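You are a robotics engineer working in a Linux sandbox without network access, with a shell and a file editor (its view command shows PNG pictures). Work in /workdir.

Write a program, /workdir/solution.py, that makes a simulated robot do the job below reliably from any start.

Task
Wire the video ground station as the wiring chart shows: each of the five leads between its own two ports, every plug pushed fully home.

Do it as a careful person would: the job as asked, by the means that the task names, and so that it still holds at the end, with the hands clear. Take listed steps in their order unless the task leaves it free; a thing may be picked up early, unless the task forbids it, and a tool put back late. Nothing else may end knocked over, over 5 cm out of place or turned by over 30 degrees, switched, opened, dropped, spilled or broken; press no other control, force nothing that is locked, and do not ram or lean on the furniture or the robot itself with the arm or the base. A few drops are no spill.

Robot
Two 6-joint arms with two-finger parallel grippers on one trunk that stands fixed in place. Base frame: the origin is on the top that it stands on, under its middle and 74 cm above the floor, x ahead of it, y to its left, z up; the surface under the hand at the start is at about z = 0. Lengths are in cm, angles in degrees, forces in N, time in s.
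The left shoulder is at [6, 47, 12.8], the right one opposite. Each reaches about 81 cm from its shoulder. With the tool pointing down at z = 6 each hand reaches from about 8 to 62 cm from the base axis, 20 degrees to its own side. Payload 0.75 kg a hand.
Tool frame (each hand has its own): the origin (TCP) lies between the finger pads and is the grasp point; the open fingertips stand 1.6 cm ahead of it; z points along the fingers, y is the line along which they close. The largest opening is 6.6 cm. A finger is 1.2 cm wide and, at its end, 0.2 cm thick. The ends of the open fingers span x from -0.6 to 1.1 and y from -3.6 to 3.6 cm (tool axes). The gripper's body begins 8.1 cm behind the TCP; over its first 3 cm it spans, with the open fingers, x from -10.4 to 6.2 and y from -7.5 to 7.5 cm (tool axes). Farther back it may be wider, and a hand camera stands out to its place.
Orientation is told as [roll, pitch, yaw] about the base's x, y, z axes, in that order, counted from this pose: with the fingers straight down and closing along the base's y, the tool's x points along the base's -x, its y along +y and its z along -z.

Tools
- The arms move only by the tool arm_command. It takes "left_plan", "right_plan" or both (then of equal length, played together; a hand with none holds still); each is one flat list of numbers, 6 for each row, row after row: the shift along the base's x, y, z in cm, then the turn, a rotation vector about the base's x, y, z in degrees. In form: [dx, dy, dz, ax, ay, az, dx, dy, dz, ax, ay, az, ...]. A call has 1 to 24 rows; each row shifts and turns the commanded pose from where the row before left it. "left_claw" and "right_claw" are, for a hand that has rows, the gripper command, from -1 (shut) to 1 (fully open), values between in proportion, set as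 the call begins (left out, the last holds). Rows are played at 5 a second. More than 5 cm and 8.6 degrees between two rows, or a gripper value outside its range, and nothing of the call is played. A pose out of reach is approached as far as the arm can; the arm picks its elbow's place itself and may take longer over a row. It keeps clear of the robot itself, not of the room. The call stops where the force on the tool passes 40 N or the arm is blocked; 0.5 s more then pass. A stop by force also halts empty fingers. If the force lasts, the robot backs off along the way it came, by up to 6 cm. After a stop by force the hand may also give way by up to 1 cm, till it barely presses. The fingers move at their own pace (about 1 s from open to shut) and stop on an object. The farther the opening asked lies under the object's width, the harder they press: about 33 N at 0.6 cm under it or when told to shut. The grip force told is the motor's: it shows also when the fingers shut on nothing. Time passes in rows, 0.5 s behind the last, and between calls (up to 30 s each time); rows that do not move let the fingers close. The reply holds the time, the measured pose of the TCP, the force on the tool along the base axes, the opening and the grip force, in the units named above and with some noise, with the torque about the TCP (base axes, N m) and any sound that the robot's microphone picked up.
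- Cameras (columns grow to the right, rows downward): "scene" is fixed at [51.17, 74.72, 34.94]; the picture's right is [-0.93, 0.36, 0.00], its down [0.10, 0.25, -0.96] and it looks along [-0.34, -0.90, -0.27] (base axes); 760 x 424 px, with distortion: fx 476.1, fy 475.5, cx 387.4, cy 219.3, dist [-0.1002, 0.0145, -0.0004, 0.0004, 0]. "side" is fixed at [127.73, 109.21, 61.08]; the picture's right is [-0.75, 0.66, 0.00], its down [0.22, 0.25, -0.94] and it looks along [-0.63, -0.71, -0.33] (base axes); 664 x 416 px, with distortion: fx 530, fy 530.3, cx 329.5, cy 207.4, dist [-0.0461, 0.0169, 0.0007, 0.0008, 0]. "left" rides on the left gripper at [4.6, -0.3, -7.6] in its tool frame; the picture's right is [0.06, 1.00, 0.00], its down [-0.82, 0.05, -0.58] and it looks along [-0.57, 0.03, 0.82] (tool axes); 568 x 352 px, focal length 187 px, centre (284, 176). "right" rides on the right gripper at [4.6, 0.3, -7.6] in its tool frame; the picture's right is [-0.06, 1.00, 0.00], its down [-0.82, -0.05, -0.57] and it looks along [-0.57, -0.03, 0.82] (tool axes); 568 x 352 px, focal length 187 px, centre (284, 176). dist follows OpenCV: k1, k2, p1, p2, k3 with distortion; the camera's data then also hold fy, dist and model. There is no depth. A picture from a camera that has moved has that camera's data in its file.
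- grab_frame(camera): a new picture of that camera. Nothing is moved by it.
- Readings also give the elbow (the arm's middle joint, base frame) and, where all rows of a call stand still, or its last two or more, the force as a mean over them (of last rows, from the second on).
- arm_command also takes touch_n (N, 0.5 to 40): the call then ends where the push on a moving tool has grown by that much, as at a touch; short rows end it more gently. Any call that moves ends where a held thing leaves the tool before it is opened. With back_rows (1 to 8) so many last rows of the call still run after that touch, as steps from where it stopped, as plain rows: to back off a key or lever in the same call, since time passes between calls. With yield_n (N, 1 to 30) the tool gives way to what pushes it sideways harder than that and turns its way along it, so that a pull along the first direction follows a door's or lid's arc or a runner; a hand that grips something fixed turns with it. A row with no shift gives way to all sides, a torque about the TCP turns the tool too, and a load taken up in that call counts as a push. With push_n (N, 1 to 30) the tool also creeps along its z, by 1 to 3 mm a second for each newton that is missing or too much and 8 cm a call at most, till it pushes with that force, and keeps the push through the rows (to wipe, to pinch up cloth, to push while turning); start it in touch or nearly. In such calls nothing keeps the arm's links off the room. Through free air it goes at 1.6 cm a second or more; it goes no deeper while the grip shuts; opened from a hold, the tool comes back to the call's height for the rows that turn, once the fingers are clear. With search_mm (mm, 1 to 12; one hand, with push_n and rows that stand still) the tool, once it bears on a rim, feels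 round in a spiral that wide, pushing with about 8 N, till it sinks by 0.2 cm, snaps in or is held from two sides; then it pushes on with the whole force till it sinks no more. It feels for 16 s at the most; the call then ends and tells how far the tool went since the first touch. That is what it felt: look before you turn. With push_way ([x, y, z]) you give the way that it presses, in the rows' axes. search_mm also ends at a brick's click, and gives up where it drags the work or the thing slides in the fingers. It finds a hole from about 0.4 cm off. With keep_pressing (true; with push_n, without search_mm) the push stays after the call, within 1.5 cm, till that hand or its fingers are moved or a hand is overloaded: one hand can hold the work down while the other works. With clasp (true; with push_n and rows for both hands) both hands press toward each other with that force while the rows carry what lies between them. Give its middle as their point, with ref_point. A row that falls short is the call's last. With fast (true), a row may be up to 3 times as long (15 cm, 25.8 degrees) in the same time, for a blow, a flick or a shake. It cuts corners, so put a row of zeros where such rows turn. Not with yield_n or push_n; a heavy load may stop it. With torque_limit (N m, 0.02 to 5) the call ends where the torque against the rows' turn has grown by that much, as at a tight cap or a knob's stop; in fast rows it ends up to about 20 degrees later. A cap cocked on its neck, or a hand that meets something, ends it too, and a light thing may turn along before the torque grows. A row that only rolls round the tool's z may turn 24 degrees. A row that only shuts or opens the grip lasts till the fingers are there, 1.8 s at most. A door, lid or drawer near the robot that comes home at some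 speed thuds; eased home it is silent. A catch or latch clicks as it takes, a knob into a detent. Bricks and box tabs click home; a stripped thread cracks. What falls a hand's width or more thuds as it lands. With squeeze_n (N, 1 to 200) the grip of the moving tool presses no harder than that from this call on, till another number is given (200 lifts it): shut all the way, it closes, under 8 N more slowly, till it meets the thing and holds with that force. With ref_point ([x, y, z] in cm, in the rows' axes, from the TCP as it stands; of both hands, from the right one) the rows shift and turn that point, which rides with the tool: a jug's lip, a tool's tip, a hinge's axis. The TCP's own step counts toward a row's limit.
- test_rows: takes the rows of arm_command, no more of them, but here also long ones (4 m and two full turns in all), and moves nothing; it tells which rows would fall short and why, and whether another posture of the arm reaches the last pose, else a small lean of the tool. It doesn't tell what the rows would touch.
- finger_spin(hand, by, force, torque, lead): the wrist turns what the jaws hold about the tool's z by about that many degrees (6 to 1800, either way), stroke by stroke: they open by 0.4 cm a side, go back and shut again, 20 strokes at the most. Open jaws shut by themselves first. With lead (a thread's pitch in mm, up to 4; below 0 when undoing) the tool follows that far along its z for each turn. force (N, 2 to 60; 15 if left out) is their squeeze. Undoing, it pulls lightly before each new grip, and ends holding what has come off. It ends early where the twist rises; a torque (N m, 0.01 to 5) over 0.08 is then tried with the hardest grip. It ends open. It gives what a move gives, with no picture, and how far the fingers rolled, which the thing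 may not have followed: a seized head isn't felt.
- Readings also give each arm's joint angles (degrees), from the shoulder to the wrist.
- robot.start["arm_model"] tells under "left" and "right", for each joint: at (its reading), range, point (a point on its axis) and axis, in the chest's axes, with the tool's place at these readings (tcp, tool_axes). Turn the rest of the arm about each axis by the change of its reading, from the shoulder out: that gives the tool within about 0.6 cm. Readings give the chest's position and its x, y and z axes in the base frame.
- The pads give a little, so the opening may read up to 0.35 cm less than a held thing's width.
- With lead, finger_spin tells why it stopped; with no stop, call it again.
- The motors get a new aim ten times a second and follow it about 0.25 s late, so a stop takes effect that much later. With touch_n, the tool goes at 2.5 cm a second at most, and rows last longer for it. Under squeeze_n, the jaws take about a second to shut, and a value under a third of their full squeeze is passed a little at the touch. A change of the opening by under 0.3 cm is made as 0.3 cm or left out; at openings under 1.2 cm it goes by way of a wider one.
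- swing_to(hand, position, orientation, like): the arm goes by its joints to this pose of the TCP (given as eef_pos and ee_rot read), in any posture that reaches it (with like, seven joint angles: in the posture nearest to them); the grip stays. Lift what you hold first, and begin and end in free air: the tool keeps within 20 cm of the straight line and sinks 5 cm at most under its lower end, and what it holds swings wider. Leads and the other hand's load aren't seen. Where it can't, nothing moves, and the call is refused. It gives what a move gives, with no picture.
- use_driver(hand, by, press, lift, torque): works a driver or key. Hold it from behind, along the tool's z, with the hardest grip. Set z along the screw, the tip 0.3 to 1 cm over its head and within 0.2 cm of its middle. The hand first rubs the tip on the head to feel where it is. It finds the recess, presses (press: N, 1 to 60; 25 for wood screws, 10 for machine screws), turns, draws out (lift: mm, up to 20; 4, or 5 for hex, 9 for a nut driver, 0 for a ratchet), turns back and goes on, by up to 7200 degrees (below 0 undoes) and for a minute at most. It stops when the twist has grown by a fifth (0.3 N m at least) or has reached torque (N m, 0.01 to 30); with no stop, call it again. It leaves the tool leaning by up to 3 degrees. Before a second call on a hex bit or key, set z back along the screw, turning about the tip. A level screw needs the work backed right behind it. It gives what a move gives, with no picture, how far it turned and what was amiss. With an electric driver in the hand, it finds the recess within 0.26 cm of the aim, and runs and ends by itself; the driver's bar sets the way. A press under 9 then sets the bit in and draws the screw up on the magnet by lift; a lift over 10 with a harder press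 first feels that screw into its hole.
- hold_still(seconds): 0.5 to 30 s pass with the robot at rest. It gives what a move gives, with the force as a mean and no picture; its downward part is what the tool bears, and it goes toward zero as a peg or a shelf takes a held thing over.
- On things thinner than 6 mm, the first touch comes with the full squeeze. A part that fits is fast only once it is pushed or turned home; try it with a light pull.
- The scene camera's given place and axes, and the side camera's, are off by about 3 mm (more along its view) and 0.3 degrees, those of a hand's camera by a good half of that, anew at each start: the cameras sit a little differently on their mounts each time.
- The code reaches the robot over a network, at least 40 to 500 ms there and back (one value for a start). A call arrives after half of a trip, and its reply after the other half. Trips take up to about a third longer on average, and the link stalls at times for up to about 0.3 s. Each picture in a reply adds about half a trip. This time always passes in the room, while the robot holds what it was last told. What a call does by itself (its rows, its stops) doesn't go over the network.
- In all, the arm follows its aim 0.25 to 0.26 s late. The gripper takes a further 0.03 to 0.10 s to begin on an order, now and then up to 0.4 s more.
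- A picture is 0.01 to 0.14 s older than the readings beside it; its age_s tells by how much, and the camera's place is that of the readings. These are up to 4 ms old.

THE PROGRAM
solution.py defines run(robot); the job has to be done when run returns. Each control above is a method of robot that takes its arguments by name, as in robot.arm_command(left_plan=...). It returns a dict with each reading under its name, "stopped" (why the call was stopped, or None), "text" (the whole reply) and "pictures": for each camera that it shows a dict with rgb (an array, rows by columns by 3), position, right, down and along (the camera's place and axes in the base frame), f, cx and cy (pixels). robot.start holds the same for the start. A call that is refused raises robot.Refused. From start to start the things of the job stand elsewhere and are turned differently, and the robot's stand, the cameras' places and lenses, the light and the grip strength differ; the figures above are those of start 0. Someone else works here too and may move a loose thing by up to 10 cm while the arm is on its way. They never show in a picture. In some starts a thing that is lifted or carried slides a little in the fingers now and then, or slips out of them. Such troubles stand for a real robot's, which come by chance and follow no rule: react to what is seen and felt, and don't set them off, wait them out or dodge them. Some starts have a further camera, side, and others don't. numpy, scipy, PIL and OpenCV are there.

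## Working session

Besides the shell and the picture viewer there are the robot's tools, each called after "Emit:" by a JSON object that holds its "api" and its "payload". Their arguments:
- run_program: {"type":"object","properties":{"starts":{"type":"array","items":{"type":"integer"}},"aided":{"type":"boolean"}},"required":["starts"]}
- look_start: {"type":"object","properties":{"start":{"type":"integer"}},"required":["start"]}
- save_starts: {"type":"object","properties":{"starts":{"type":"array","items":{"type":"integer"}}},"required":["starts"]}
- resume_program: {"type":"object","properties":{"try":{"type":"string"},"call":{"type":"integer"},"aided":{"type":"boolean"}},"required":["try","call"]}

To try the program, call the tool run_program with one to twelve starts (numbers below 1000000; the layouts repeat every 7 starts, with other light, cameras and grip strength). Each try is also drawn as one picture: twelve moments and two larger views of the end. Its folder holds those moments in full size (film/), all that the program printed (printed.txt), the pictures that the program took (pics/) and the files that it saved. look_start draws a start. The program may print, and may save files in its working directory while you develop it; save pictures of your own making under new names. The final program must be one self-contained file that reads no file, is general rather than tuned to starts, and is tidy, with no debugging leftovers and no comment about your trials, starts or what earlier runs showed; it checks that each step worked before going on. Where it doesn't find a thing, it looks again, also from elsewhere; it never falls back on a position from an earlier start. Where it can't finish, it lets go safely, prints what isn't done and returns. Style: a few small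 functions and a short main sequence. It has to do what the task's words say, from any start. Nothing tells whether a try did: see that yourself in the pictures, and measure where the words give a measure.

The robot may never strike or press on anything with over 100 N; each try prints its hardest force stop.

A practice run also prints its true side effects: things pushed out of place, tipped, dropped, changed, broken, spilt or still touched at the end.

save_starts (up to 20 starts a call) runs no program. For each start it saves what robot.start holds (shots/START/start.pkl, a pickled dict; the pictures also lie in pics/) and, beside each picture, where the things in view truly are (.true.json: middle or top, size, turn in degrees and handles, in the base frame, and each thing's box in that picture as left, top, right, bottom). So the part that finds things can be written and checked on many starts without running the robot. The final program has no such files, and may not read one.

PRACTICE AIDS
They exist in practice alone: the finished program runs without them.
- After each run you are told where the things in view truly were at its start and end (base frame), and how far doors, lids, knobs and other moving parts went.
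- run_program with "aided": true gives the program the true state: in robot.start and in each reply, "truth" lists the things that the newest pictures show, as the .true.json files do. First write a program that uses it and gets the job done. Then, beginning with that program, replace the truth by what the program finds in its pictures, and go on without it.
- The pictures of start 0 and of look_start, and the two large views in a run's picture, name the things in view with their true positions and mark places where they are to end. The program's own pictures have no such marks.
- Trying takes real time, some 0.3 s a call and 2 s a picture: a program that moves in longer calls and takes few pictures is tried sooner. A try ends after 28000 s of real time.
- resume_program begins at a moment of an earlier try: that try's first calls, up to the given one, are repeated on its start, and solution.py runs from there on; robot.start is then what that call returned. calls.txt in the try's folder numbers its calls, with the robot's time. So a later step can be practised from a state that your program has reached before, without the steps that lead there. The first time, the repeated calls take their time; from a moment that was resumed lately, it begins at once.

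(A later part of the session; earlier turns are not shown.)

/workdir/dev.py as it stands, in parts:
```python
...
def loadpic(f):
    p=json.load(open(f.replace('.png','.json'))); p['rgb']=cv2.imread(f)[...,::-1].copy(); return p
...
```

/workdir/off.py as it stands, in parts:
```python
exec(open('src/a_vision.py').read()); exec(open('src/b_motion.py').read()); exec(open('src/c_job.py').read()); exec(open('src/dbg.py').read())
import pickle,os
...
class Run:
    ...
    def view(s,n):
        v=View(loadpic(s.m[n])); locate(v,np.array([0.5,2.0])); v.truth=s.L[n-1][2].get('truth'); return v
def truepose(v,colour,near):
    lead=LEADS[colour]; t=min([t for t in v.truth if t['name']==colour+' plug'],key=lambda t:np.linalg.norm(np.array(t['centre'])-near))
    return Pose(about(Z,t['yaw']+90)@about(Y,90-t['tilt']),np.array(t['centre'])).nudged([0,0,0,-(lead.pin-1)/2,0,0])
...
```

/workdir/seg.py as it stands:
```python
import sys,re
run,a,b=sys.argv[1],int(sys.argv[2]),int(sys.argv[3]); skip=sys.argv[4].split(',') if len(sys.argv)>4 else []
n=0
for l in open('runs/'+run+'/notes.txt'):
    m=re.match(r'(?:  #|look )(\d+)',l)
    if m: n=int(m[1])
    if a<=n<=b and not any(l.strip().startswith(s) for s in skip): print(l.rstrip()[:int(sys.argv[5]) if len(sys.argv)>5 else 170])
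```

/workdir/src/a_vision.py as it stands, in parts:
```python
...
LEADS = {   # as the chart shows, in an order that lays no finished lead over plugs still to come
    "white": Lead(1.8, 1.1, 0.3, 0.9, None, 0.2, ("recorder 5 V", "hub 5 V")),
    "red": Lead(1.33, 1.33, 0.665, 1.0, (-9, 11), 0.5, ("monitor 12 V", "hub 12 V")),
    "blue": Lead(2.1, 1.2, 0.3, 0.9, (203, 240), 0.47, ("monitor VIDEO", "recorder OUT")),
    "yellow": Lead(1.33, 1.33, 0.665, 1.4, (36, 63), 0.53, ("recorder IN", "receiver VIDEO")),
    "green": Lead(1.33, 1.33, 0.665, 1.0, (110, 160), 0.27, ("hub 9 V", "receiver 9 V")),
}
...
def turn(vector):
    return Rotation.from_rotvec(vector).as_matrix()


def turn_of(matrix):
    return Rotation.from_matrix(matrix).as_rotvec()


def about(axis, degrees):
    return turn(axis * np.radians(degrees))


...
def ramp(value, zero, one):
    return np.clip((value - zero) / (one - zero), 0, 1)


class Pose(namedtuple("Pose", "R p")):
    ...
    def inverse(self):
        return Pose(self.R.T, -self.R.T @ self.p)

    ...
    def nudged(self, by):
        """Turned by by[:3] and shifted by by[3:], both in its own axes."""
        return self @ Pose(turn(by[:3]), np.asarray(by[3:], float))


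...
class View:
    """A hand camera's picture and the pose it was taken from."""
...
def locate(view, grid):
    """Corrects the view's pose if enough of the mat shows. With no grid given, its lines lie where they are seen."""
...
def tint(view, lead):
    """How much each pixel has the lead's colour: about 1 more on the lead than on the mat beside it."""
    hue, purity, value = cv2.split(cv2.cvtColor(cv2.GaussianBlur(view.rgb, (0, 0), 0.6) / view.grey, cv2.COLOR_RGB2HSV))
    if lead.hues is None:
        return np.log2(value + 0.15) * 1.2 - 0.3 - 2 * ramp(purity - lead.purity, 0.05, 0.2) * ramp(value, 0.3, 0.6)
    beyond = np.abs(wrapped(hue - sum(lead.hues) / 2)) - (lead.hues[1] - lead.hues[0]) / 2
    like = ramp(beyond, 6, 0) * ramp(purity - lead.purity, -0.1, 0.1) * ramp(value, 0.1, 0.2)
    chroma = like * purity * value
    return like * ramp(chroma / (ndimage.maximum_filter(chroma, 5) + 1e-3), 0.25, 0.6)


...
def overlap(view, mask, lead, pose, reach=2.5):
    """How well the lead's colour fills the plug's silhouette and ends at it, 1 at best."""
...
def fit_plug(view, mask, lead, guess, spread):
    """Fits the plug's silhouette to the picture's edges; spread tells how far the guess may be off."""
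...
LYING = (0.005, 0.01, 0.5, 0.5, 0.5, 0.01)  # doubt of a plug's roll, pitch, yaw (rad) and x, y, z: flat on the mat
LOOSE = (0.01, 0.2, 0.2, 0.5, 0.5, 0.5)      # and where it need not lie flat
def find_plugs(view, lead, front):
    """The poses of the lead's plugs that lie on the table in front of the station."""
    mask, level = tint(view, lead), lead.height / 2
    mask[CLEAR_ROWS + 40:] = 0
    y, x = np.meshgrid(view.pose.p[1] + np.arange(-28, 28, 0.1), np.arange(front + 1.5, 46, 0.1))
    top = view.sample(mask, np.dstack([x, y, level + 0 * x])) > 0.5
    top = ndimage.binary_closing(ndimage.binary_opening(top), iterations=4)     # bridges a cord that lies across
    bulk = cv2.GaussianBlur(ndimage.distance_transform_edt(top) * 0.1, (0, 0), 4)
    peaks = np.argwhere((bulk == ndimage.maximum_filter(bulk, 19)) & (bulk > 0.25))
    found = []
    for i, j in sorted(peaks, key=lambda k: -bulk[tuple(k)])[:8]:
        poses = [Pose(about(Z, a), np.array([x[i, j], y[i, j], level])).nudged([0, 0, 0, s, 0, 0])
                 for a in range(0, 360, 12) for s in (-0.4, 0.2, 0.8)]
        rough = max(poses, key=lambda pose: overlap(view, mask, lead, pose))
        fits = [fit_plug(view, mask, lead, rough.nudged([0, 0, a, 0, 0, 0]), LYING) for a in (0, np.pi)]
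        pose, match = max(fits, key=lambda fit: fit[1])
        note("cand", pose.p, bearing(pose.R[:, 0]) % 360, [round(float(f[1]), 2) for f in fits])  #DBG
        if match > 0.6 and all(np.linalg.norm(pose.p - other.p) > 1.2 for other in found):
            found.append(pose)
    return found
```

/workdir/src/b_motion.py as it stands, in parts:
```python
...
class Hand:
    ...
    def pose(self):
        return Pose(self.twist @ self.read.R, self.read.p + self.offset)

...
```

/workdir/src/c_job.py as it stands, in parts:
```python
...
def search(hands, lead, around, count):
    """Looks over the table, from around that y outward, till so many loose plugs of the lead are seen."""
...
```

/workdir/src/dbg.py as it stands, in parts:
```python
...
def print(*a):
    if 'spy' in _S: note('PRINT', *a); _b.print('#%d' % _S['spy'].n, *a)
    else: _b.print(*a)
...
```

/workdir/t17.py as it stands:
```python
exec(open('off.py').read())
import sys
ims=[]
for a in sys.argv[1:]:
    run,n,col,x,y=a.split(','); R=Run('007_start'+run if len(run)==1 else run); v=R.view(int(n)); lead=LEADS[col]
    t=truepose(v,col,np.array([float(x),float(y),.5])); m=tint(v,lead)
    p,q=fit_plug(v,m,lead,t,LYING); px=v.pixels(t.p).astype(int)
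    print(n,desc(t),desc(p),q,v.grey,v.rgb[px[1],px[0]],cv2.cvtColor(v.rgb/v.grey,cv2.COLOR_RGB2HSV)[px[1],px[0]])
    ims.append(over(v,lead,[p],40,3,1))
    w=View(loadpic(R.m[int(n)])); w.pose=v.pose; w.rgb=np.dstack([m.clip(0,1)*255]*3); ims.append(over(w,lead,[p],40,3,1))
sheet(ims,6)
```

View /workdir/v/a.png

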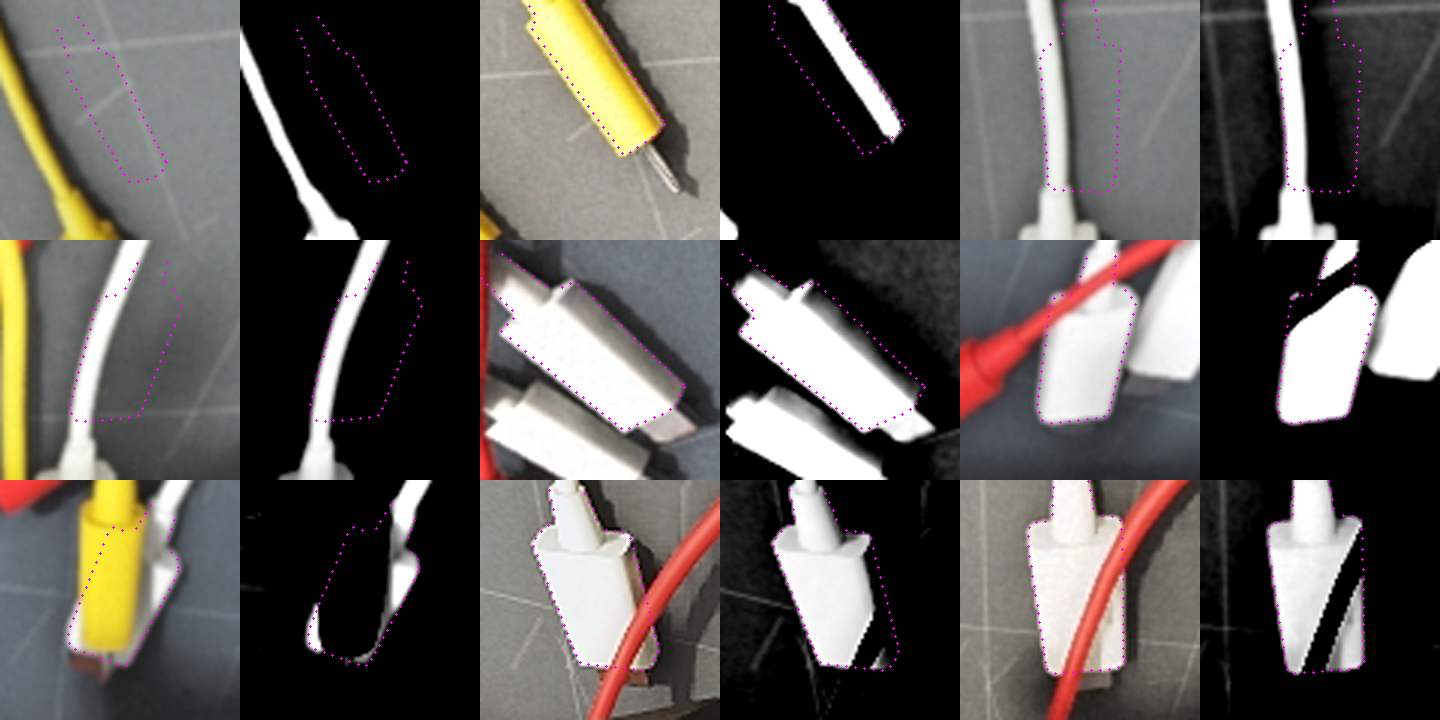

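```bash
cd /workdir && python - <<'E'
s=open('src/a_vision.py').read()
s=s.replace("(36, 63)","(36, 67)")
s=s.replace('''    beyond = np.abs(''','''    purity += 0.2 * ramp(view.rgb.max(2), 235, 255)     # overexposure bleaches a colour
    beyond = np.abs(''')
old=s[s.index("        poses = [Pose(about(Z, a)"):s.index("        pose, match = max(fits")]
new='''        poses = [Pose(about(Z, a), np.array([x[i, j], y[i, j], level])).nudged([0, 0, 0, along, aside, 0])
                 for a in range(0, 360, 12) for along in (-0.6, 0.1, 0.8) for aside in (-0.35, 0, 0.35)]
        poses.sort(key=lambda pose: -overlap(view, mask, lead, pose, 3.5))
        fits = [fit_plug(view, mask, lead, pose.nudged([0, 0, a, 0, 0, 0]), LYING) for pose in poses[:3] for a in (0, np.pi)]
'''
s=s.replace(old,new)
s=s.replace("[round(float(f[1]), 2) for f in fits])","[round(float(match), 2), round(float(max([f[1] for f in fits if f[0].R[:, 0] @ pose.R[:, 0] < 0] + [0])), 2)])")
open('src/a_vision.py','w').write(s)
s=open('off.py').read()
s=s.replace("v=View(loadpic(s.m[n])); locate(v,np.array([0.5,2.0]));","v=View(loadpic(s.m[n])); s.prior(v,n); locate(v,np.array([0.5,2.0]));")
s=s.replace("def truepose(","""    def prior(s,v,n):
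        import re
        if not hasattr(s,'tw'): s.tw={int(l.split()[1]):np.array(re.search(r'twist \\[(.*?)\\]',l)[1].split(),float) for l in open(s.d+'/notes.txt') if l.startswith('look') and 'twist [' in l}
        if n in s.tw: v.pose=Pose(turn(np.radians(s.tw[n]))@v.pose.R,v.pose.p+np.cross(np.radians(s.tw[n]),v.pose.R@[0,-2,20])*0)
def truepose(""")
open('off.py','w').write(s)
E
(time python t16.py 2 007_start1 007_start4) > /tmp/a.txt 2>&1 & python t16.py 5 007_start0 007_start3 | cut -c1-170 | tail -40; wait; cat /tmp/a.txt | cut -c1-170 | tail -40
```

```text
007_start0 1303 yellow weak (array([20.09, 15.56,  0.67]), 185.78, [0.42, 0.41]) [20.2  15.61  0.6 ] hd 182.0 pitch -0.0 roll 0.0 18
times 0.20748186111450195 0.19757080078125
007_start3 1022 white weak (array([21.69, -4.27,  0.55]), 13.66, [0.89, 0.87]) [21.75 -4.21  0.5 ] hd 193.0 pitch -0.0 roll 0.0 21
007_start3 1861 red weak (array([ 20.72, -16.8 ,   0.67]), 242.22, [0.75, 0.74]) [ 20.8 -16.5   0.7] hd 63.0 pitch -0.0 roll 0.0 24
007_start3 2080 white FALSE (array([22.4 , -6.5 ,  0.55]), 316.3, [0.57, 0.49]) 29
007_start3 2526 white MISSED [16.55 -7.49  0.5 ] hd 172.0 pitch -0.0 roll 0.0 [213.35 148.31] 20
007_start3 2815 white MISSED [21.05  0.81  0.5 ] hd 165.0 pitch -0.0 roll 0.0 [350.25 141.64] 16
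007_start3 2914 white MISSED [16.55 -7.49  0.5 ] hd 172.0 pitch -0.0 roll 0.0 [363.86 144.84] 21
007_start3 2914 white MISSED [20.85  0.81  0.5 ] hd 165.0 pitch -0.0 roll 0.0 [288.23  94.32] 16
007_start3 2977 white weak (array([20.63,  1.04,  0.55]), 163.77, [0.56, 0.4]) [20.85  1.01  0.5 ] hd 164.0 pitch -0.0 roll 0.0 19
007_start3 3008 white MISSED [16.55 -7.49  0.5 ] hd 172.0 pitch -0.0 roll 0.0 [350.64 137.64] 20
007_start3 3008 white weak (array([20.79,  0.97,  0.55]), 163.56, [0.52, 0.37]) [20.85  1.01  0.5 ] hd 164.0 pitch -0.0 roll 0.0 15
007_start3 3042 white FALSE (array([18.09, -7.48,  0.55]), 183.15, [0.67, 0.58]) 26
007_start3 3042 yellow FALSE (array([22.13,  1.66,  0.67]), 184.87, [0.73, 0.62]) 28
times 0.2152693271636963 0.1256021499633789
137 [[ 0.63  0.74  0.92]
 [ 0.01  0.08  0.16]
 [13.97 15.07 19.18]] 94 [0.23 0.45 0.58 0.73]
times 0.22472500801086426 0.18585896492004395
007_start4 29 yellow MISSED [23.09 12.77  0.6 ] hd 202.0 pitch -0.0 roll 0.0 [108.5   62.62] 21
007_start4 80 yellow weak (array([25.37,  6.98,  0.67]), 204.05, [0.57, 0.56]) [25.39  6.97  0.6 ] hd 202.0 pitch -0.0 roll 0.0 19
007_start4 133 yellow MISSED [25.39  6.97  0.6 ] hd 202.0 pitch -0.0 roll 0.0 [188.13  22.33] 19
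007_start4 133 yellow MISSED [23.09 12.77  0.6 ] hd 202.0 pitch -0.0 roll 0.0 [131.18  62.36] 22
007_start4 184 red weak (array([ 24.26, -12.64,   0.67]), 23.42, [0.81, 0.8]) [ 24.3 -12.6   0.6] hd 204.0 pitch -0.0 roll 0.0 22
007_start4 184 yellow weak (array([25.38,  6.97,  0.67]), 201.41, [0.54, 0.52]) [25.39  6.97  0.6 ] hd 202.0 pitch -0.0 roll 0.0 19
007_start4 184 yellow weak (array([23.05, 12.69,  0.67]), 203.54, [0.63, 0.5]) [23.09 12.77  0.6 ] hd 202.0 pitch -0.0 roll 0.0 22
007_start4 235 yellow weak (array([25.38,  6.98,  0.67]), 199.58, [0.51, 0.5]) [25.39  6.97  0.6 ] hd 202.0 pitch -0.0 roll 0.0 19
007_start4 328 yellow weak (array([25.37,  6.98,  0.67]), 200.66, [0.58, 0.57]) [25.39  6.97  0.6 ] hd 202.0 pitch -0.0 roll 0.0 19
007_start4 380 yellow weak (array([25.37,  6.98,  0.67]), 204.33, [0.54, 0.53]) [25.39  6.97  0.6 ] hd 202.0 pitch -0.0 roll 0.0 19
007_start4 915 yellow MISSED [23.09 12.77  0.6 ] hd 202.0 pitch -0.0 roll 0.0 [109.46  33.26] 22
007_start4 921 white MISSED [21.55  0.09  0.5 ] hd 190.0 pitch -0.0 roll 0.0 [337.85 143.62] 19
007_start4 1108 yellow MISSED [22.67 11.99  0.6 ] hd 148.0 pitch -0.0 roll 0.0 [131.36  41.78] 22
007_start4 1113 yellow weak (array([21.2 , -1.52,  0.66]), 177.19, [0.54, 0.43]) [21.5  -1.1   0.83] hd 181.0 pitch 9.0 roll 0.0 19
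times 0.2199997901916504 0.17602286338806153
175 [[ 0.55  0.77  0.95]
 [ 0.01  0.08  0.17]
 [13.4  14.36 19.15]] 105 [0.24 0.42 0.46 0.49]

real	1m30.503s
user	1m26.357s
sys	0m2.011s
```

```bash
cd /workdir && rm v/a.png; python t17.py 4,80,yellow,25,7 4,133,yellow,23,12 4,915,yellow,23,12 0,1303,yellow,20,15 4,184,red,24,-12 3,1022,white,21,-4
```

```text
80 [25.39  6.97  0.6 ] hd 202.0 pitch -0.0 roll 0.0 [25.36  7.    0.6 ] hd 204.4 pitch 0.0 roll -0.0 0.57065034 [155.64 151.64 144.44] [255. 255. 150.] [64.03  0.38  1.68]
133 [23.09 12.77  0.6 ] hd 202.0 pitch -0.0 roll 0.0 [23.04 12.72  0.6 ] hd 203.9 pitch 0.0 roll 0.0 0.5399126 [140.08 136.44 129.88] [238. 221.  84.] [55.48  0.62  1.7 ]
915 [23.09 12.77  0.6 ] hd 202.0 pitch -0.0 roll 0.0 [23.06 12.71  0.6 ] hd 202.7 pitch 0.0 roll -0.0 0.4296205 [122.36 122.08 117.16] [208. 197.  70.] [55.31  0.65  1.7 ]
1303 [20.2  15.61  0.6 ] hd 182.0 pitch -0.0 roll 0.0 [20.06 15.63  0.6 ] hd 184.6 pitch 0.0 roll -0.0 0.42596006 [108.28 111.48 110.8 ] [223. 205.  51.] [51.72  0.78  2.06]
184 [ 24.3 -12.6   0.6] hd 204.0 pitch -0.0 roll 0.0 [ 24.18 -12.71   0.6 ] hd 204.6 pitch -0.0 roll 0.0 0.8129484 [141.96 138.28 131.6 ] [246.  88.  74.] [3.8  0.68 1.73]
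1022 [21.75 -4.21  0.5 ] hd 193.0 pitch -0.0 roll 0.0 [21.67 -4.24  0.5 ] hd 193.1 pitch 0.0 roll -0.0 0.8634417 [ 98.48 102.68 110.04] [255. 255. 247.] [41.57  0.13  2.59]
```

View /workdir/v/a.png

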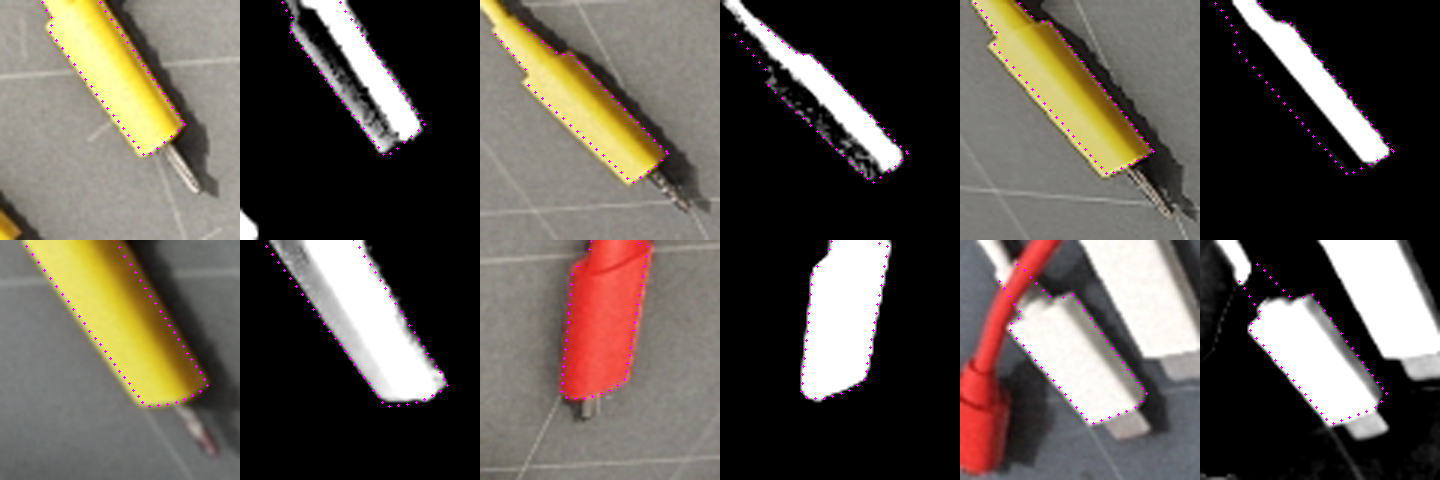

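```bash
cd /workdir && python - <<'E'
s=open('src/a_vision.py').read()
s=s.replace("(36, 67), 0.53","(38, 70), 0.33").replace('''    purity += 0.2 * ramp(view.rgb.max(2), 235, 255)     # overexposure bleaches a colour
''','').replace("(-9, 11), 0.5","(-9, 10), 0.4")
open('src/a_vision.py','w').write(s)
E
cat > t18.py <<'E'
# at_port and in-hand matches on run 007
exec(open('off.py').read())
import sys,re
for run in sys.argv[1:]:
    R=Run(run); lines=open(R.d+'/notes.txt').read().split('\n'); acc={}
    for kind in ('at_port','find_tip'):
      ns=[int(a.split()[1]) for a,b in zip(lines,lines[1:]) if a.startswith('look') and b.startswith(kind)]
      for n in ns[::1 if kind=='at_port' else 4]:
        v=R.view(n); c=v.pose([0,-1,11] if kind=='at_port' else [0,-0.5,9.5])
        if kind=='at_port': c=(v.pose@Pose(np.eye(3),np.zeros(3)))([0,0,0]); 
        P=[t for t in v.truth if t['name'].endswith(' plug') and t['centre'][2]>2.5 and abs(t['centre'][1]-v.pose.p[1])<2.2]
        if not P: continue
        col=P[0]['name'].split()[0]; lead=LEADS[col]; t=truepose(v,col,np.array(P[0]['centre']))
        p,q=fit_plug(v,tint(v,lead),lead,t,LOOSE if kind=='find_tip' else (0.01, 0.03, 0.03, 0.5, 0.1, 0.04)); d=t.inverse()@p
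        acc.setdefault((kind,col),[]).append(np.r_[q,d.p,np.degrees(turn_of(d.R))[1:]])
    for k in sorted(acc): a=np.array(acc[k]); print(run,*k,len(a),'minq %.2f'%a[:,0].min(),a.mean(0),a.std(0)[1:])
E
python t18.py 007_start1 007_start4 > /tmp/a.txt & python t18.py 007_start0 007_start3; wait; cat /tmp/a.txt;  python t17.py 4,80,yellow,25,7 4,133,yellow,23,12 4,915,yellow,23,12 0,1303,yellow,20,15 | cut -c1-130
```

```text
007_start0 at_port blue 6 minq 0.81 [ 0.9   0.02  0.    0.03 -0.58 -0.16] [0.03 0.02 0.   0.25 0.15]
007_start0 at_port green 6 minq 0.63 [ 0.81  0.08  0.04 -0.    0.02 -0.06] [0.03 0.02 0.01 0.26 0.43]
007_start0 at_port red 6 minq 0.82 [ 0.89  0.05  0.02  0.02 -1.01  0.22] [0.04 0.03 0.01 0.44 0.29]
007_start0 at_port yellow 6 minq 0.79 [ 0.9   0.01  0.04  0.02 -1.08  0.01] [0.01 0.02 0.01 0.14 0.35]
007_start0 find_tip blue 19 minq 0.78 [ 0.84 -0.04  0.04  0.07 -0.17 -0.06] [0.05 0.03 0.05 0.64 0.3 ]
007_start0 find_tip green 1 minq 0.41 [ 0.41 -0.02  0.08  0.04 -3.77  0.87] [0. 0. 0. 0. 0.]
007_start0 find_tip red 5 minq 0.72 [ 0.78  0.03  0.03  0.04 -2.61 -0.13] [0.07 0.04 0.05 1.13 0.34]
007_start0 find_tip white 41 minq 0.87 [ 0.92 -0.06  0.04  0.07 -1.62  0.14] [0.07 0.03 0.04 1.17 0.4 ]
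007_start0 find_tip yellow 2 minq 0.71 [ 0.71 -0.02  0.03  0.06 -1.98  0.11] [0.02 0.02 0.   0.17 0.17]
007_start3 at_port blue 6 minq 0.86 [ 0.92  0.05  0.05  0.02 -0.29  0.19] [0.01 0.02 0.02 0.59 0.3 ]
007_start3 at_port green 6 minq 0.44 [ 0.7   0.02  0.06 -0.01  0.31  0.1 ] [0.03 0.02 0.01 0.39 0.41]
007_start3 at_port red 2 minq 0.89 [ 0.9   0.05  0.02  0.02 -1.05  0.52] [0.01 0.01 0.   0.17 0.03]
007_start3 find_tip blue 7 minq 0.61 [ 0.68  0.03  0.05  0.   -0.27 -0.07] [0.04 0.04 0.01 0.52 0.32]
007_start3 find_tip green 2 minq 0.47 [ 0.63  0.03  0.06 -0.03 -0.1   0.49] [0.01 0.   0.02 1.22 0.5 ]
007_start3 find_tip red 14 minq 0.61 [ 0.68 -0.01  0.04  0.07 -2.13 -0.27] [0.09 0.03 0.06 1.34 0.3 ]
007_start1 at_port blue 2 minq 0.95 [0.97 0.08 0.02 0.02 0.2  0.29] [0.   0.01 0.   0.13 0.1 ]
007_start1 at_port green 4 minq 0.56 [ 0.8   0.04  0.06 -0.01  0.27 -0.05] [0.04 0.01 0.01 0.2  0.31]
007_start1 at_port red 3 minq 0.89 [ 0.92  0.02  0.04  0.02 -0.9   0.39] [0.02 0.01 0.   0.53 0.19]
007_start1 at_port white 3 minq 1.00 [ 1.    0.02  0.04  0.02 -0.31  0.18] [0.04 0.03 0.01 0.32 0.14]
007_start1 at_port yellow 1 minq 0.94 [ 0.94  0.05 -0.01  0.01 -0.46 -0.04] [0. 0. 0. 0. 0.]
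007_start1 find_tip blue 2 minq 0.72 [ 0.77  0.05  0.03  0.03 -0.09 -0.14] [0.01 0.01 0.02 0.58 0.03]
007_start1 find_tip green 1 minq 0.56 [ 0.56  0.31  0.   -0.17 -5.08 -0.43] [0. 0. 0. 0. 0.]
007_start1 find_tip red 1 minq 0.77 [ 0.77  0.07  0.02 -0.05 -1.93  0.09] [0. 0. 0. 0. 0.]
007_start1 find_tip white 6 minq 0.87 [ 0.9   0.02  0.05  0.04 -0.79  0.14] [0.04 0.04 0.04 0.57 0.24]
007_start1 find_tip yellow 6 minq 0.57 [ 0.61 -0.01  0.05  0.06 -1.95  0.13] [0.06 0.03 0.03 0.34 0.12]
007_start4 at_port blue 6 minq 0.89 [ 0.94  0.04  0.03  0.02 -0.35  0.13] [0.04 0.02 0.01 0.32 0.11]
007_start4 at_port green 6 minq 0.68 [ 0.85  0.08  0.01  0.   -0.19 -0.28] [0.07 0.01 0.01 0.32 0.23]
007_start4 at_port red 6 minq 0.91 [ 0.94  0.03  0.02  0.02 -0.82  0.12] [0.04 0.03 0.   0.12 0.21]
007_start4 at_port yellow 5 minq 0.89 [ 0.92  0.03  0.03  0.02 -1.17  0.11] [0.02 0.01 0.   0.12 0.26]
007_start4 find_tip blue 1 minq 0.78 [ 0.78 -0.02  0.05  0.   -0.27 -0.2 ] [0. 0. 0. 0. 0.]
007_start4 find_tip green 2 minq 0.64 [ 0.75 -0.03 -0.01  0.05 -0.42  0.25] [0.03 0.01 0.04 0.73 0.19]
007_start4 find_tip red 2 minq 0.80 [ 0.8   0.05  0.07  0.01 -2.82  0.13] [0.03 0.   0.02 0.55 0.08]
007_start4 find_tip yellow 13 minq 0.55 [ 0.7  -0.02  0.04  0.03 -1.34  0.17] [0.07 0.03 0.04 1.37 0.53]
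80 [25.39  6.97  0.6 ] hd 202.0 pitch -0.0 roll 0.0 [25.36  7.    0.6 ] hd 204.5 pitch 0.0 roll -0.0 0.5572279 [155.64 151.64 144.
133 [23.09 12.77  0.6 ] hd 202.0 pitch -0.0 roll 0.0 [23.01 12.81  0.6 ] hd 201.4 pitch 0.0 roll -0.0 0.78825414 [140.08 136.44 12
915 [23.09 12.77  0.6 ] hd 202.0 pitch -0.0 roll 0.0 [23.04 12.74  0.6 ] hd 203.3 pitch 0.1 roll -0.0 0.7189324 [122.36 122.08 117
1303 [20.2  15.61  0.6 ] hd 182.0 pitch -0.0 roll 0.0 [20.06 15.7   0.6 ] hd 181.3 pitch 0.0 roll -0.0 0.47393098 [108.28 111.48 1
```

```bash
cd /workdir && python - <<'E'
s=open('src/a_vision.py').read()
s=s.replace("chroma / (ndimage.maximum_filter(chroma, 5) + 1e-3), 0.25, 0.6)","chroma / (ndimage.maximum_filter(cv2.GaussianBlur(chroma, (0, 0), 1), 5) + 1e-3), 0.2, 0.55)")
s=s.replace("(110, 160), 0.27","(108, 162), 0.24")
open('src/a_vision.py','w').write(s)
E
python t18.py 007_start1 007_start4 | grep 'green\|yellow' > /tmp/a.txt & python t18.py 007_start0 007_start3 | grep 'green\|yellow'; wait; cat /tmp/a.txt; python seg.py 007_start4 1585 1622 'lean,cand' 230
```

```text
007_start0 at_port green 6 minq 0.68 [ 0.84  0.08  0.04 -0.    0.03 -0.05] [0.03 0.02 0.01 0.28 0.43]
007_start0 at_port yellow 6 minq 0.75 [ 0.86  0.    0.04  0.02 -1.14 -0.  ] [0.01 0.02 0.01 0.1  0.34]
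007_start0 find_tip green 1 minq 0.45 [ 0.45 -0.04  0.06  0.04 -2.61  0.02] [0. 0. 0. 0. 0.]
007_start0 find_tip yellow 2 minq 0.68 [ 0.68 -0.03  0.03  0.07 -1.96  0.14] [0.02 0.02 0.   0.25 0.19]
007_start3 at_port green 6 minq 0.49 [ 0.74  0.02  0.06 -0.    0.35  0.11] [0.03 0.01 0.01 0.32 0.39]
007_start3 find_tip green 2 minq 0.50 [ 0.66  0.    0.05 -0.    0.19  0.54] [0.01 0.   0.02 1.07 0.51]
007_start1 at_port green 4 minq 0.60 [ 0.83  0.03  0.06 -0.    0.16 -0.1 ] [0.03 0.01 0.01 0.16 0.28]
007_start1 at_port yellow 1 minq 0.92 [ 0.92  0.05 -0.01  0.01 -0.45 -0.04] [0. 0. 0. 0. 0.]
007_start1 find_tip green 1 minq 0.62 [ 0.62  0.29  0.01 -0.16 -5.06 -0.41] [0. 0. 0. 0. 0.]
007_start1 find_tip yellow 6 minq 0.50 [ 0.57 -0.02  0.05  0.07 -1.87  0.12] [0.06 0.03 0.03 0.31 0.12]
007_start4 at_port green 6 minq 0.72 [ 0.87  0.08  0.01  0.   -0.29 -0.27] [0.07 0.01 0.01 0.35 0.21]
007_start4 at_port yellow 5 minq 0.83 [ 0.89  0.03  0.03  0.02 -1.19  0.11] [0.02 0.01 0.   0.12 0.26]
007_start4 find_tip green 2 minq 0.71 [ 0.81 -0.03 -0.01  0.05 -0.3   0.23] [0.03 0.01 0.04 0.95 0.21]
007_start4 find_tip yellow 13 minq 0.51 [ 0.66 -0.04  0.03  0.04 -1.23  0.19] [0.07 0.03 0.04 1.31 0.54]
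  #1586 t=2213 l 6x [ 0.7  -3.15 -5.35 -0.46  4.69 15.09] p=[22.27, -4.1, 8.56] r=[4.1, -21.6, -165.3] F=[0.1, -0.1, 2.0] o=6.56 w=-104.0
look 1587 (1384, 2633) tcp [22.38 -3.3   8.22] twist [ 2.78 -2.99 -1.37] off [ 0.05  0.63 -0.32]
refit 0.82 [22.84 -3.38  0.97] hd 228.0 pitch 2.1 TRUE d=[-0.02  0.01  0.17] yaw 228.0 pitch 8
test right [23.02 -3.18  2.24] right hand would fall short: row 1, 2 (row 1: the arm would meet the other arm; short by 10.4 cm and 16.0 degrees; no clear posture reaches the last pose from here)
test left [23.02 -3.18  2.24] every row is in reach
  #1590 t=2216 l 2x [0. 0. 0. 0. 0. 0.] p=[22.16, -4.15, 8.49] r=[4.1, -21.9, -165.0] F=[-0.6, 0.9, 1.8] o=2.4 w=-103.9
  #1591 t=2218 l 6x [ 0.8   0.33 -2.93 -4.51 11.12 32.7 ] p=[22.85, -3.68, 4.07] r=[0.3, -32.3, -130.6] F=[4.8, -8.5, -2.2] o=2.4 w=-88.3
look 1592 (892, 2108) tcp [22.41 -2.78  3.55] twist [ 2.64 -2.25 -2.7 ] off [-0.44  0.75 -0.52]
refit 0.76 [22.96 -3.18  1.15] hd 226.9 pitch 9.7 TRUE d=[0.1  0.22 0.32] yaw 228.0 pitch 8
  #1593 t=2220 l 1x [ 0.74 -0.21  0.46 -0.68  0.83  0.04] p=[23.66, -3.74, 4.78] r=[0.4, -33.4, -130.1] F=[-2.1, 2.3, -2.9] o=2.4 w=-88.8
look 1594 (987, 2216) tcp [23.21 -2.85  4.26] twist [ 2.66 -2.19 -2.64] off [-0.45  0.74 -0.52]
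refit 0.80 [22.97 -3.2   1.13] hd 226.8 pitch 8.6 TRUE d=[0.11 0.19 0.3 ] yaw 228.0 pitch 8
  #1595 t=2223 l 4x [-0.05 -0.16 -1.47  0.24  0.12 -0.64] p=[23.62, -3.94, 4.32] r=[1.1, -33.9, -131.3] F=[-3.9, 7.5, 1.2] o=2.4 w=-90.5
  #1596 t=2224 l 1x [ 0.    0.   -0.12  0.    0.    0.  ] p=[23.61, -3.96, 4.19] r=[1.0, -33.8, -131.3] F=[-3.6, 5.9, 0.9] o=2.4 w=-90.6
  #1597 t=2225 l 1x [ 0.    0.   -0.12  0.    0.    0.  ] p=[23.6, -3.96, 4.1] r=[1.0, -33.9, -131.4] F=[-2.5, 4.7, 2.6] o=2.4 w=-90.7
  #1598 t=2226 l 1x [ 0.    0.   -0.12  0.    0.    0.  ] p=[23.62, -3.99, 4.04] r=[1.1, -33.9, -131.6] F=[-1.9, 3.5, 2.1] o=2.4 w=-91.0
  #1599 t=2227 l 1x [ 0.    0.   -0.12  0.    0.    0.  ] p=[23.62, -4.0, 3.88] r=[1.0, -33.9, -131.5] F=[-2.5, 4.7, 1.1] o=2.4 w=-91.0
  #1600 t=2228 l 1x [ 0.    0.   -0.12  0.    0.    0.  ] p=[23.69, -4.09, 3.87] r=[1.3, -34.0, -131.6] F=[-0.4, 0.9, 2.5] o=2.4 w=-91.2
  #1601 t=2229 l 1x [ 0.    0.   -0.12  0.    0.    0.  ] p=[23.7, -4.11, 3.86] r=[1.5, -34.0, -131.8] F=[0.1, 0.6, 2.1] o=2.4 w=-91.4
  #1602 t=2230 l 1x [ 0.    0.   -0.12  0.    0.    0.  ] p=[23.72, -4.13, 3.75] r=[1.6, -34.0, -131.8] F=[-0.7, -0.1, 3.4] o=2.4 w=-91.5
  #1603 t=2231 l 1x [ 0.    0.   -0.12  0.    0.    0.  ] p=[23.72, -4.14, 3.7] r=[1.6, -34.0, -131.8] F=[-2.1, 1.7, 3.2] o=2.4 w=-91.6
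  #1604 t=2232 l 1x [ 0.    0.   -0.12  0.    0.    0.  ] p=[23.73, -4.18, 3.7] r=[1.7, -34.2, -131.9] F=[1.0, -0.2, 4.7] o=2.37 w=-91.8
  #1605 t=2233 l 1x [ 0.    0.   -0.12  0.    0.    0.  ] p=[23.74, -4.19, 3.69] r=[1.8, -34.2, -132.0] F=[0.6, 0.7, 5.8] o=2.37 w=-92.0
  #1606 t=2234 l 1x [0.  0.  0.1 0.  0.  0. ] p=[23.74, -4.19, 3.68] r=[1.8, -34.3, -132.0] F=[-1.0, 1.6, 5.2] o=2.4 w=-92.0
bottom [ 0.13 -0.44  0.78 -1.54 -0.36 -0.51]
  #1607 t=2236 l 2x [0. 0. 0. 0. 0. 0.] p=[23.93, -4.23, 3.7] r=[2.0, -34.4, -131.6] F=[1.2, -0.2, 7.1] o=0.99 w=-91.9
look 1608 (957, 2049) tcp [23.42 -3.33  3.16] twist [ 2.66 -2.15 -2.77] off [-0.49  0.75 -0.53]
refit 0.45 [23.41 -3.49  1.09] hd 216.7 pitch 10.5 TRUE d=[0.13 0.24 0.35] yaw 212.0 pitch 0
held [23.41 -3.49  1.09] hd 216.7 pitch 10.5 TRUE d=[0.13 0.24 0.35] yaw 212.0 pitch 0
  #1609 t=2238 l 11x [ -4.7    0.37   2.42  -5.18   9.5  -36.51] p=[23.64, -3.76, 5.14] r=[-0.7, -33.4, -130.0] F=[-1.2, 1.5, 0.2] o=0.0 w=-88.1 ['stopped in row 3 (left hand): the held thing left the tool; the commanded pose is n
look 1610 (1044, 2280) tcp [23.22 -2.85  4.61] twist [ 2.68 -2.25 -2.57] off [-0.41  0.73 -0.53]
  #1611 t=2240 l 1x [1.5 0.  0.  0.  0.  0. ] p=[25.11, -3.69, 5.37] r=[-0.7, -33.6, -129.8] F=[-4.0, 6.5, 0.0] o=0.0 w=-88.4
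  #1612 t=2243 l 9x [ -2.91  -0.42  -0.91  -0.59  -0.37 -47.28] p=[22.36, -4.28, 4.81] r=[0.6, -34.2, -177.7] F=[-0.5, 3.1, 2.5] o=0.0 w=-116.2
  #1613 t=2245 l 5x [-0.16  0.17 -1.65 -2.13 -1.89 -0.14] p=[22.36, -4.07, 3.16] r=[2.7, -33.2, -178.9] F=[4.4, -2.5, 10.3] o=0.0 w=-119.6
  #1614 t=2246 l 1x [ 0.    0.   -0.12  0.    0.    0.  ] p=[22.37, -4.12, 3.18] r=[3.1, -32.9, -179.2] F=[3.6, -4.3, 10.2] o=0.0 w=-119.8
  #1615 t=2247 l 1x [ 0.    0.   -0.12  0.    0.    0.  ] p=[22.37, -4.16, 3.17] r=[3.3, -32.8, -179.4] F=[3.8, -3.1, 10.2] o=0.0 w=-120.0
  #1616 t=2248 l 1x [ 0.    0.   -0.12  0.    0.    0.  ] p=[22.37, -4.2, 3.17] r=[3.5, -32.7, -179.3] F=[5.0, -6.0, 10.9] o=0.0 w=-120.0
  #1617 t=2249 l 1x [ 0.    0.   -0.12  0.    0.    0.  ] p=[22.36, -4.23, 3.16] r=[3.7, -32.6, -179.4] F=[4.5, -5.6, 12.2] o=0.0 w=-120.1
  #1618 t=2250 l 1x [ 0.    0.   -0.12  0.    0.    0.  ] p=[22.36, -4.25, 3.15] r=[3.9, -32.6, -179.6] F=[4.3, -4.9, 12.9] o=0.0 w=-120.3
  #1619 t=2251 l 1x [ 0.    0.   -0.12  0.    0.    0.  ] p=[22.34, -4.28, 3.14] r=[4.1, -32.6, -179.7] F=[3.7, -4.2, 14.9] o=0.0 w=-120.4
  #1620 t=2252 l 1x [0.  0.  0.1 0.  0.  0. ] p=[22.33, -4.3, 3.14] r=[4.1, -32.6, -179.7] F=[1.4, -1.9, 11.4] o=0.0 w=-120.4
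  #1621 t=2254 l 2x [0. 0. 0. 0. 0. 0.] p=[22.55, -4.07, 2.89] r=[3.5, -32.2, -179.5] F=[-1.5, 2.7, 4.7] o=2.37 w=-120.5
  #1622 t=2256 l 4x [0.5 0.  3.5 0.  0.  0. ] p=[22.4, -3.92, 4.63] r=[1.8, -32.8, -178.8] F=[-2.0, 3.7, -2.8] o=2.4 w=-118.2
PRINT yellow lead: the plug slipped out
```

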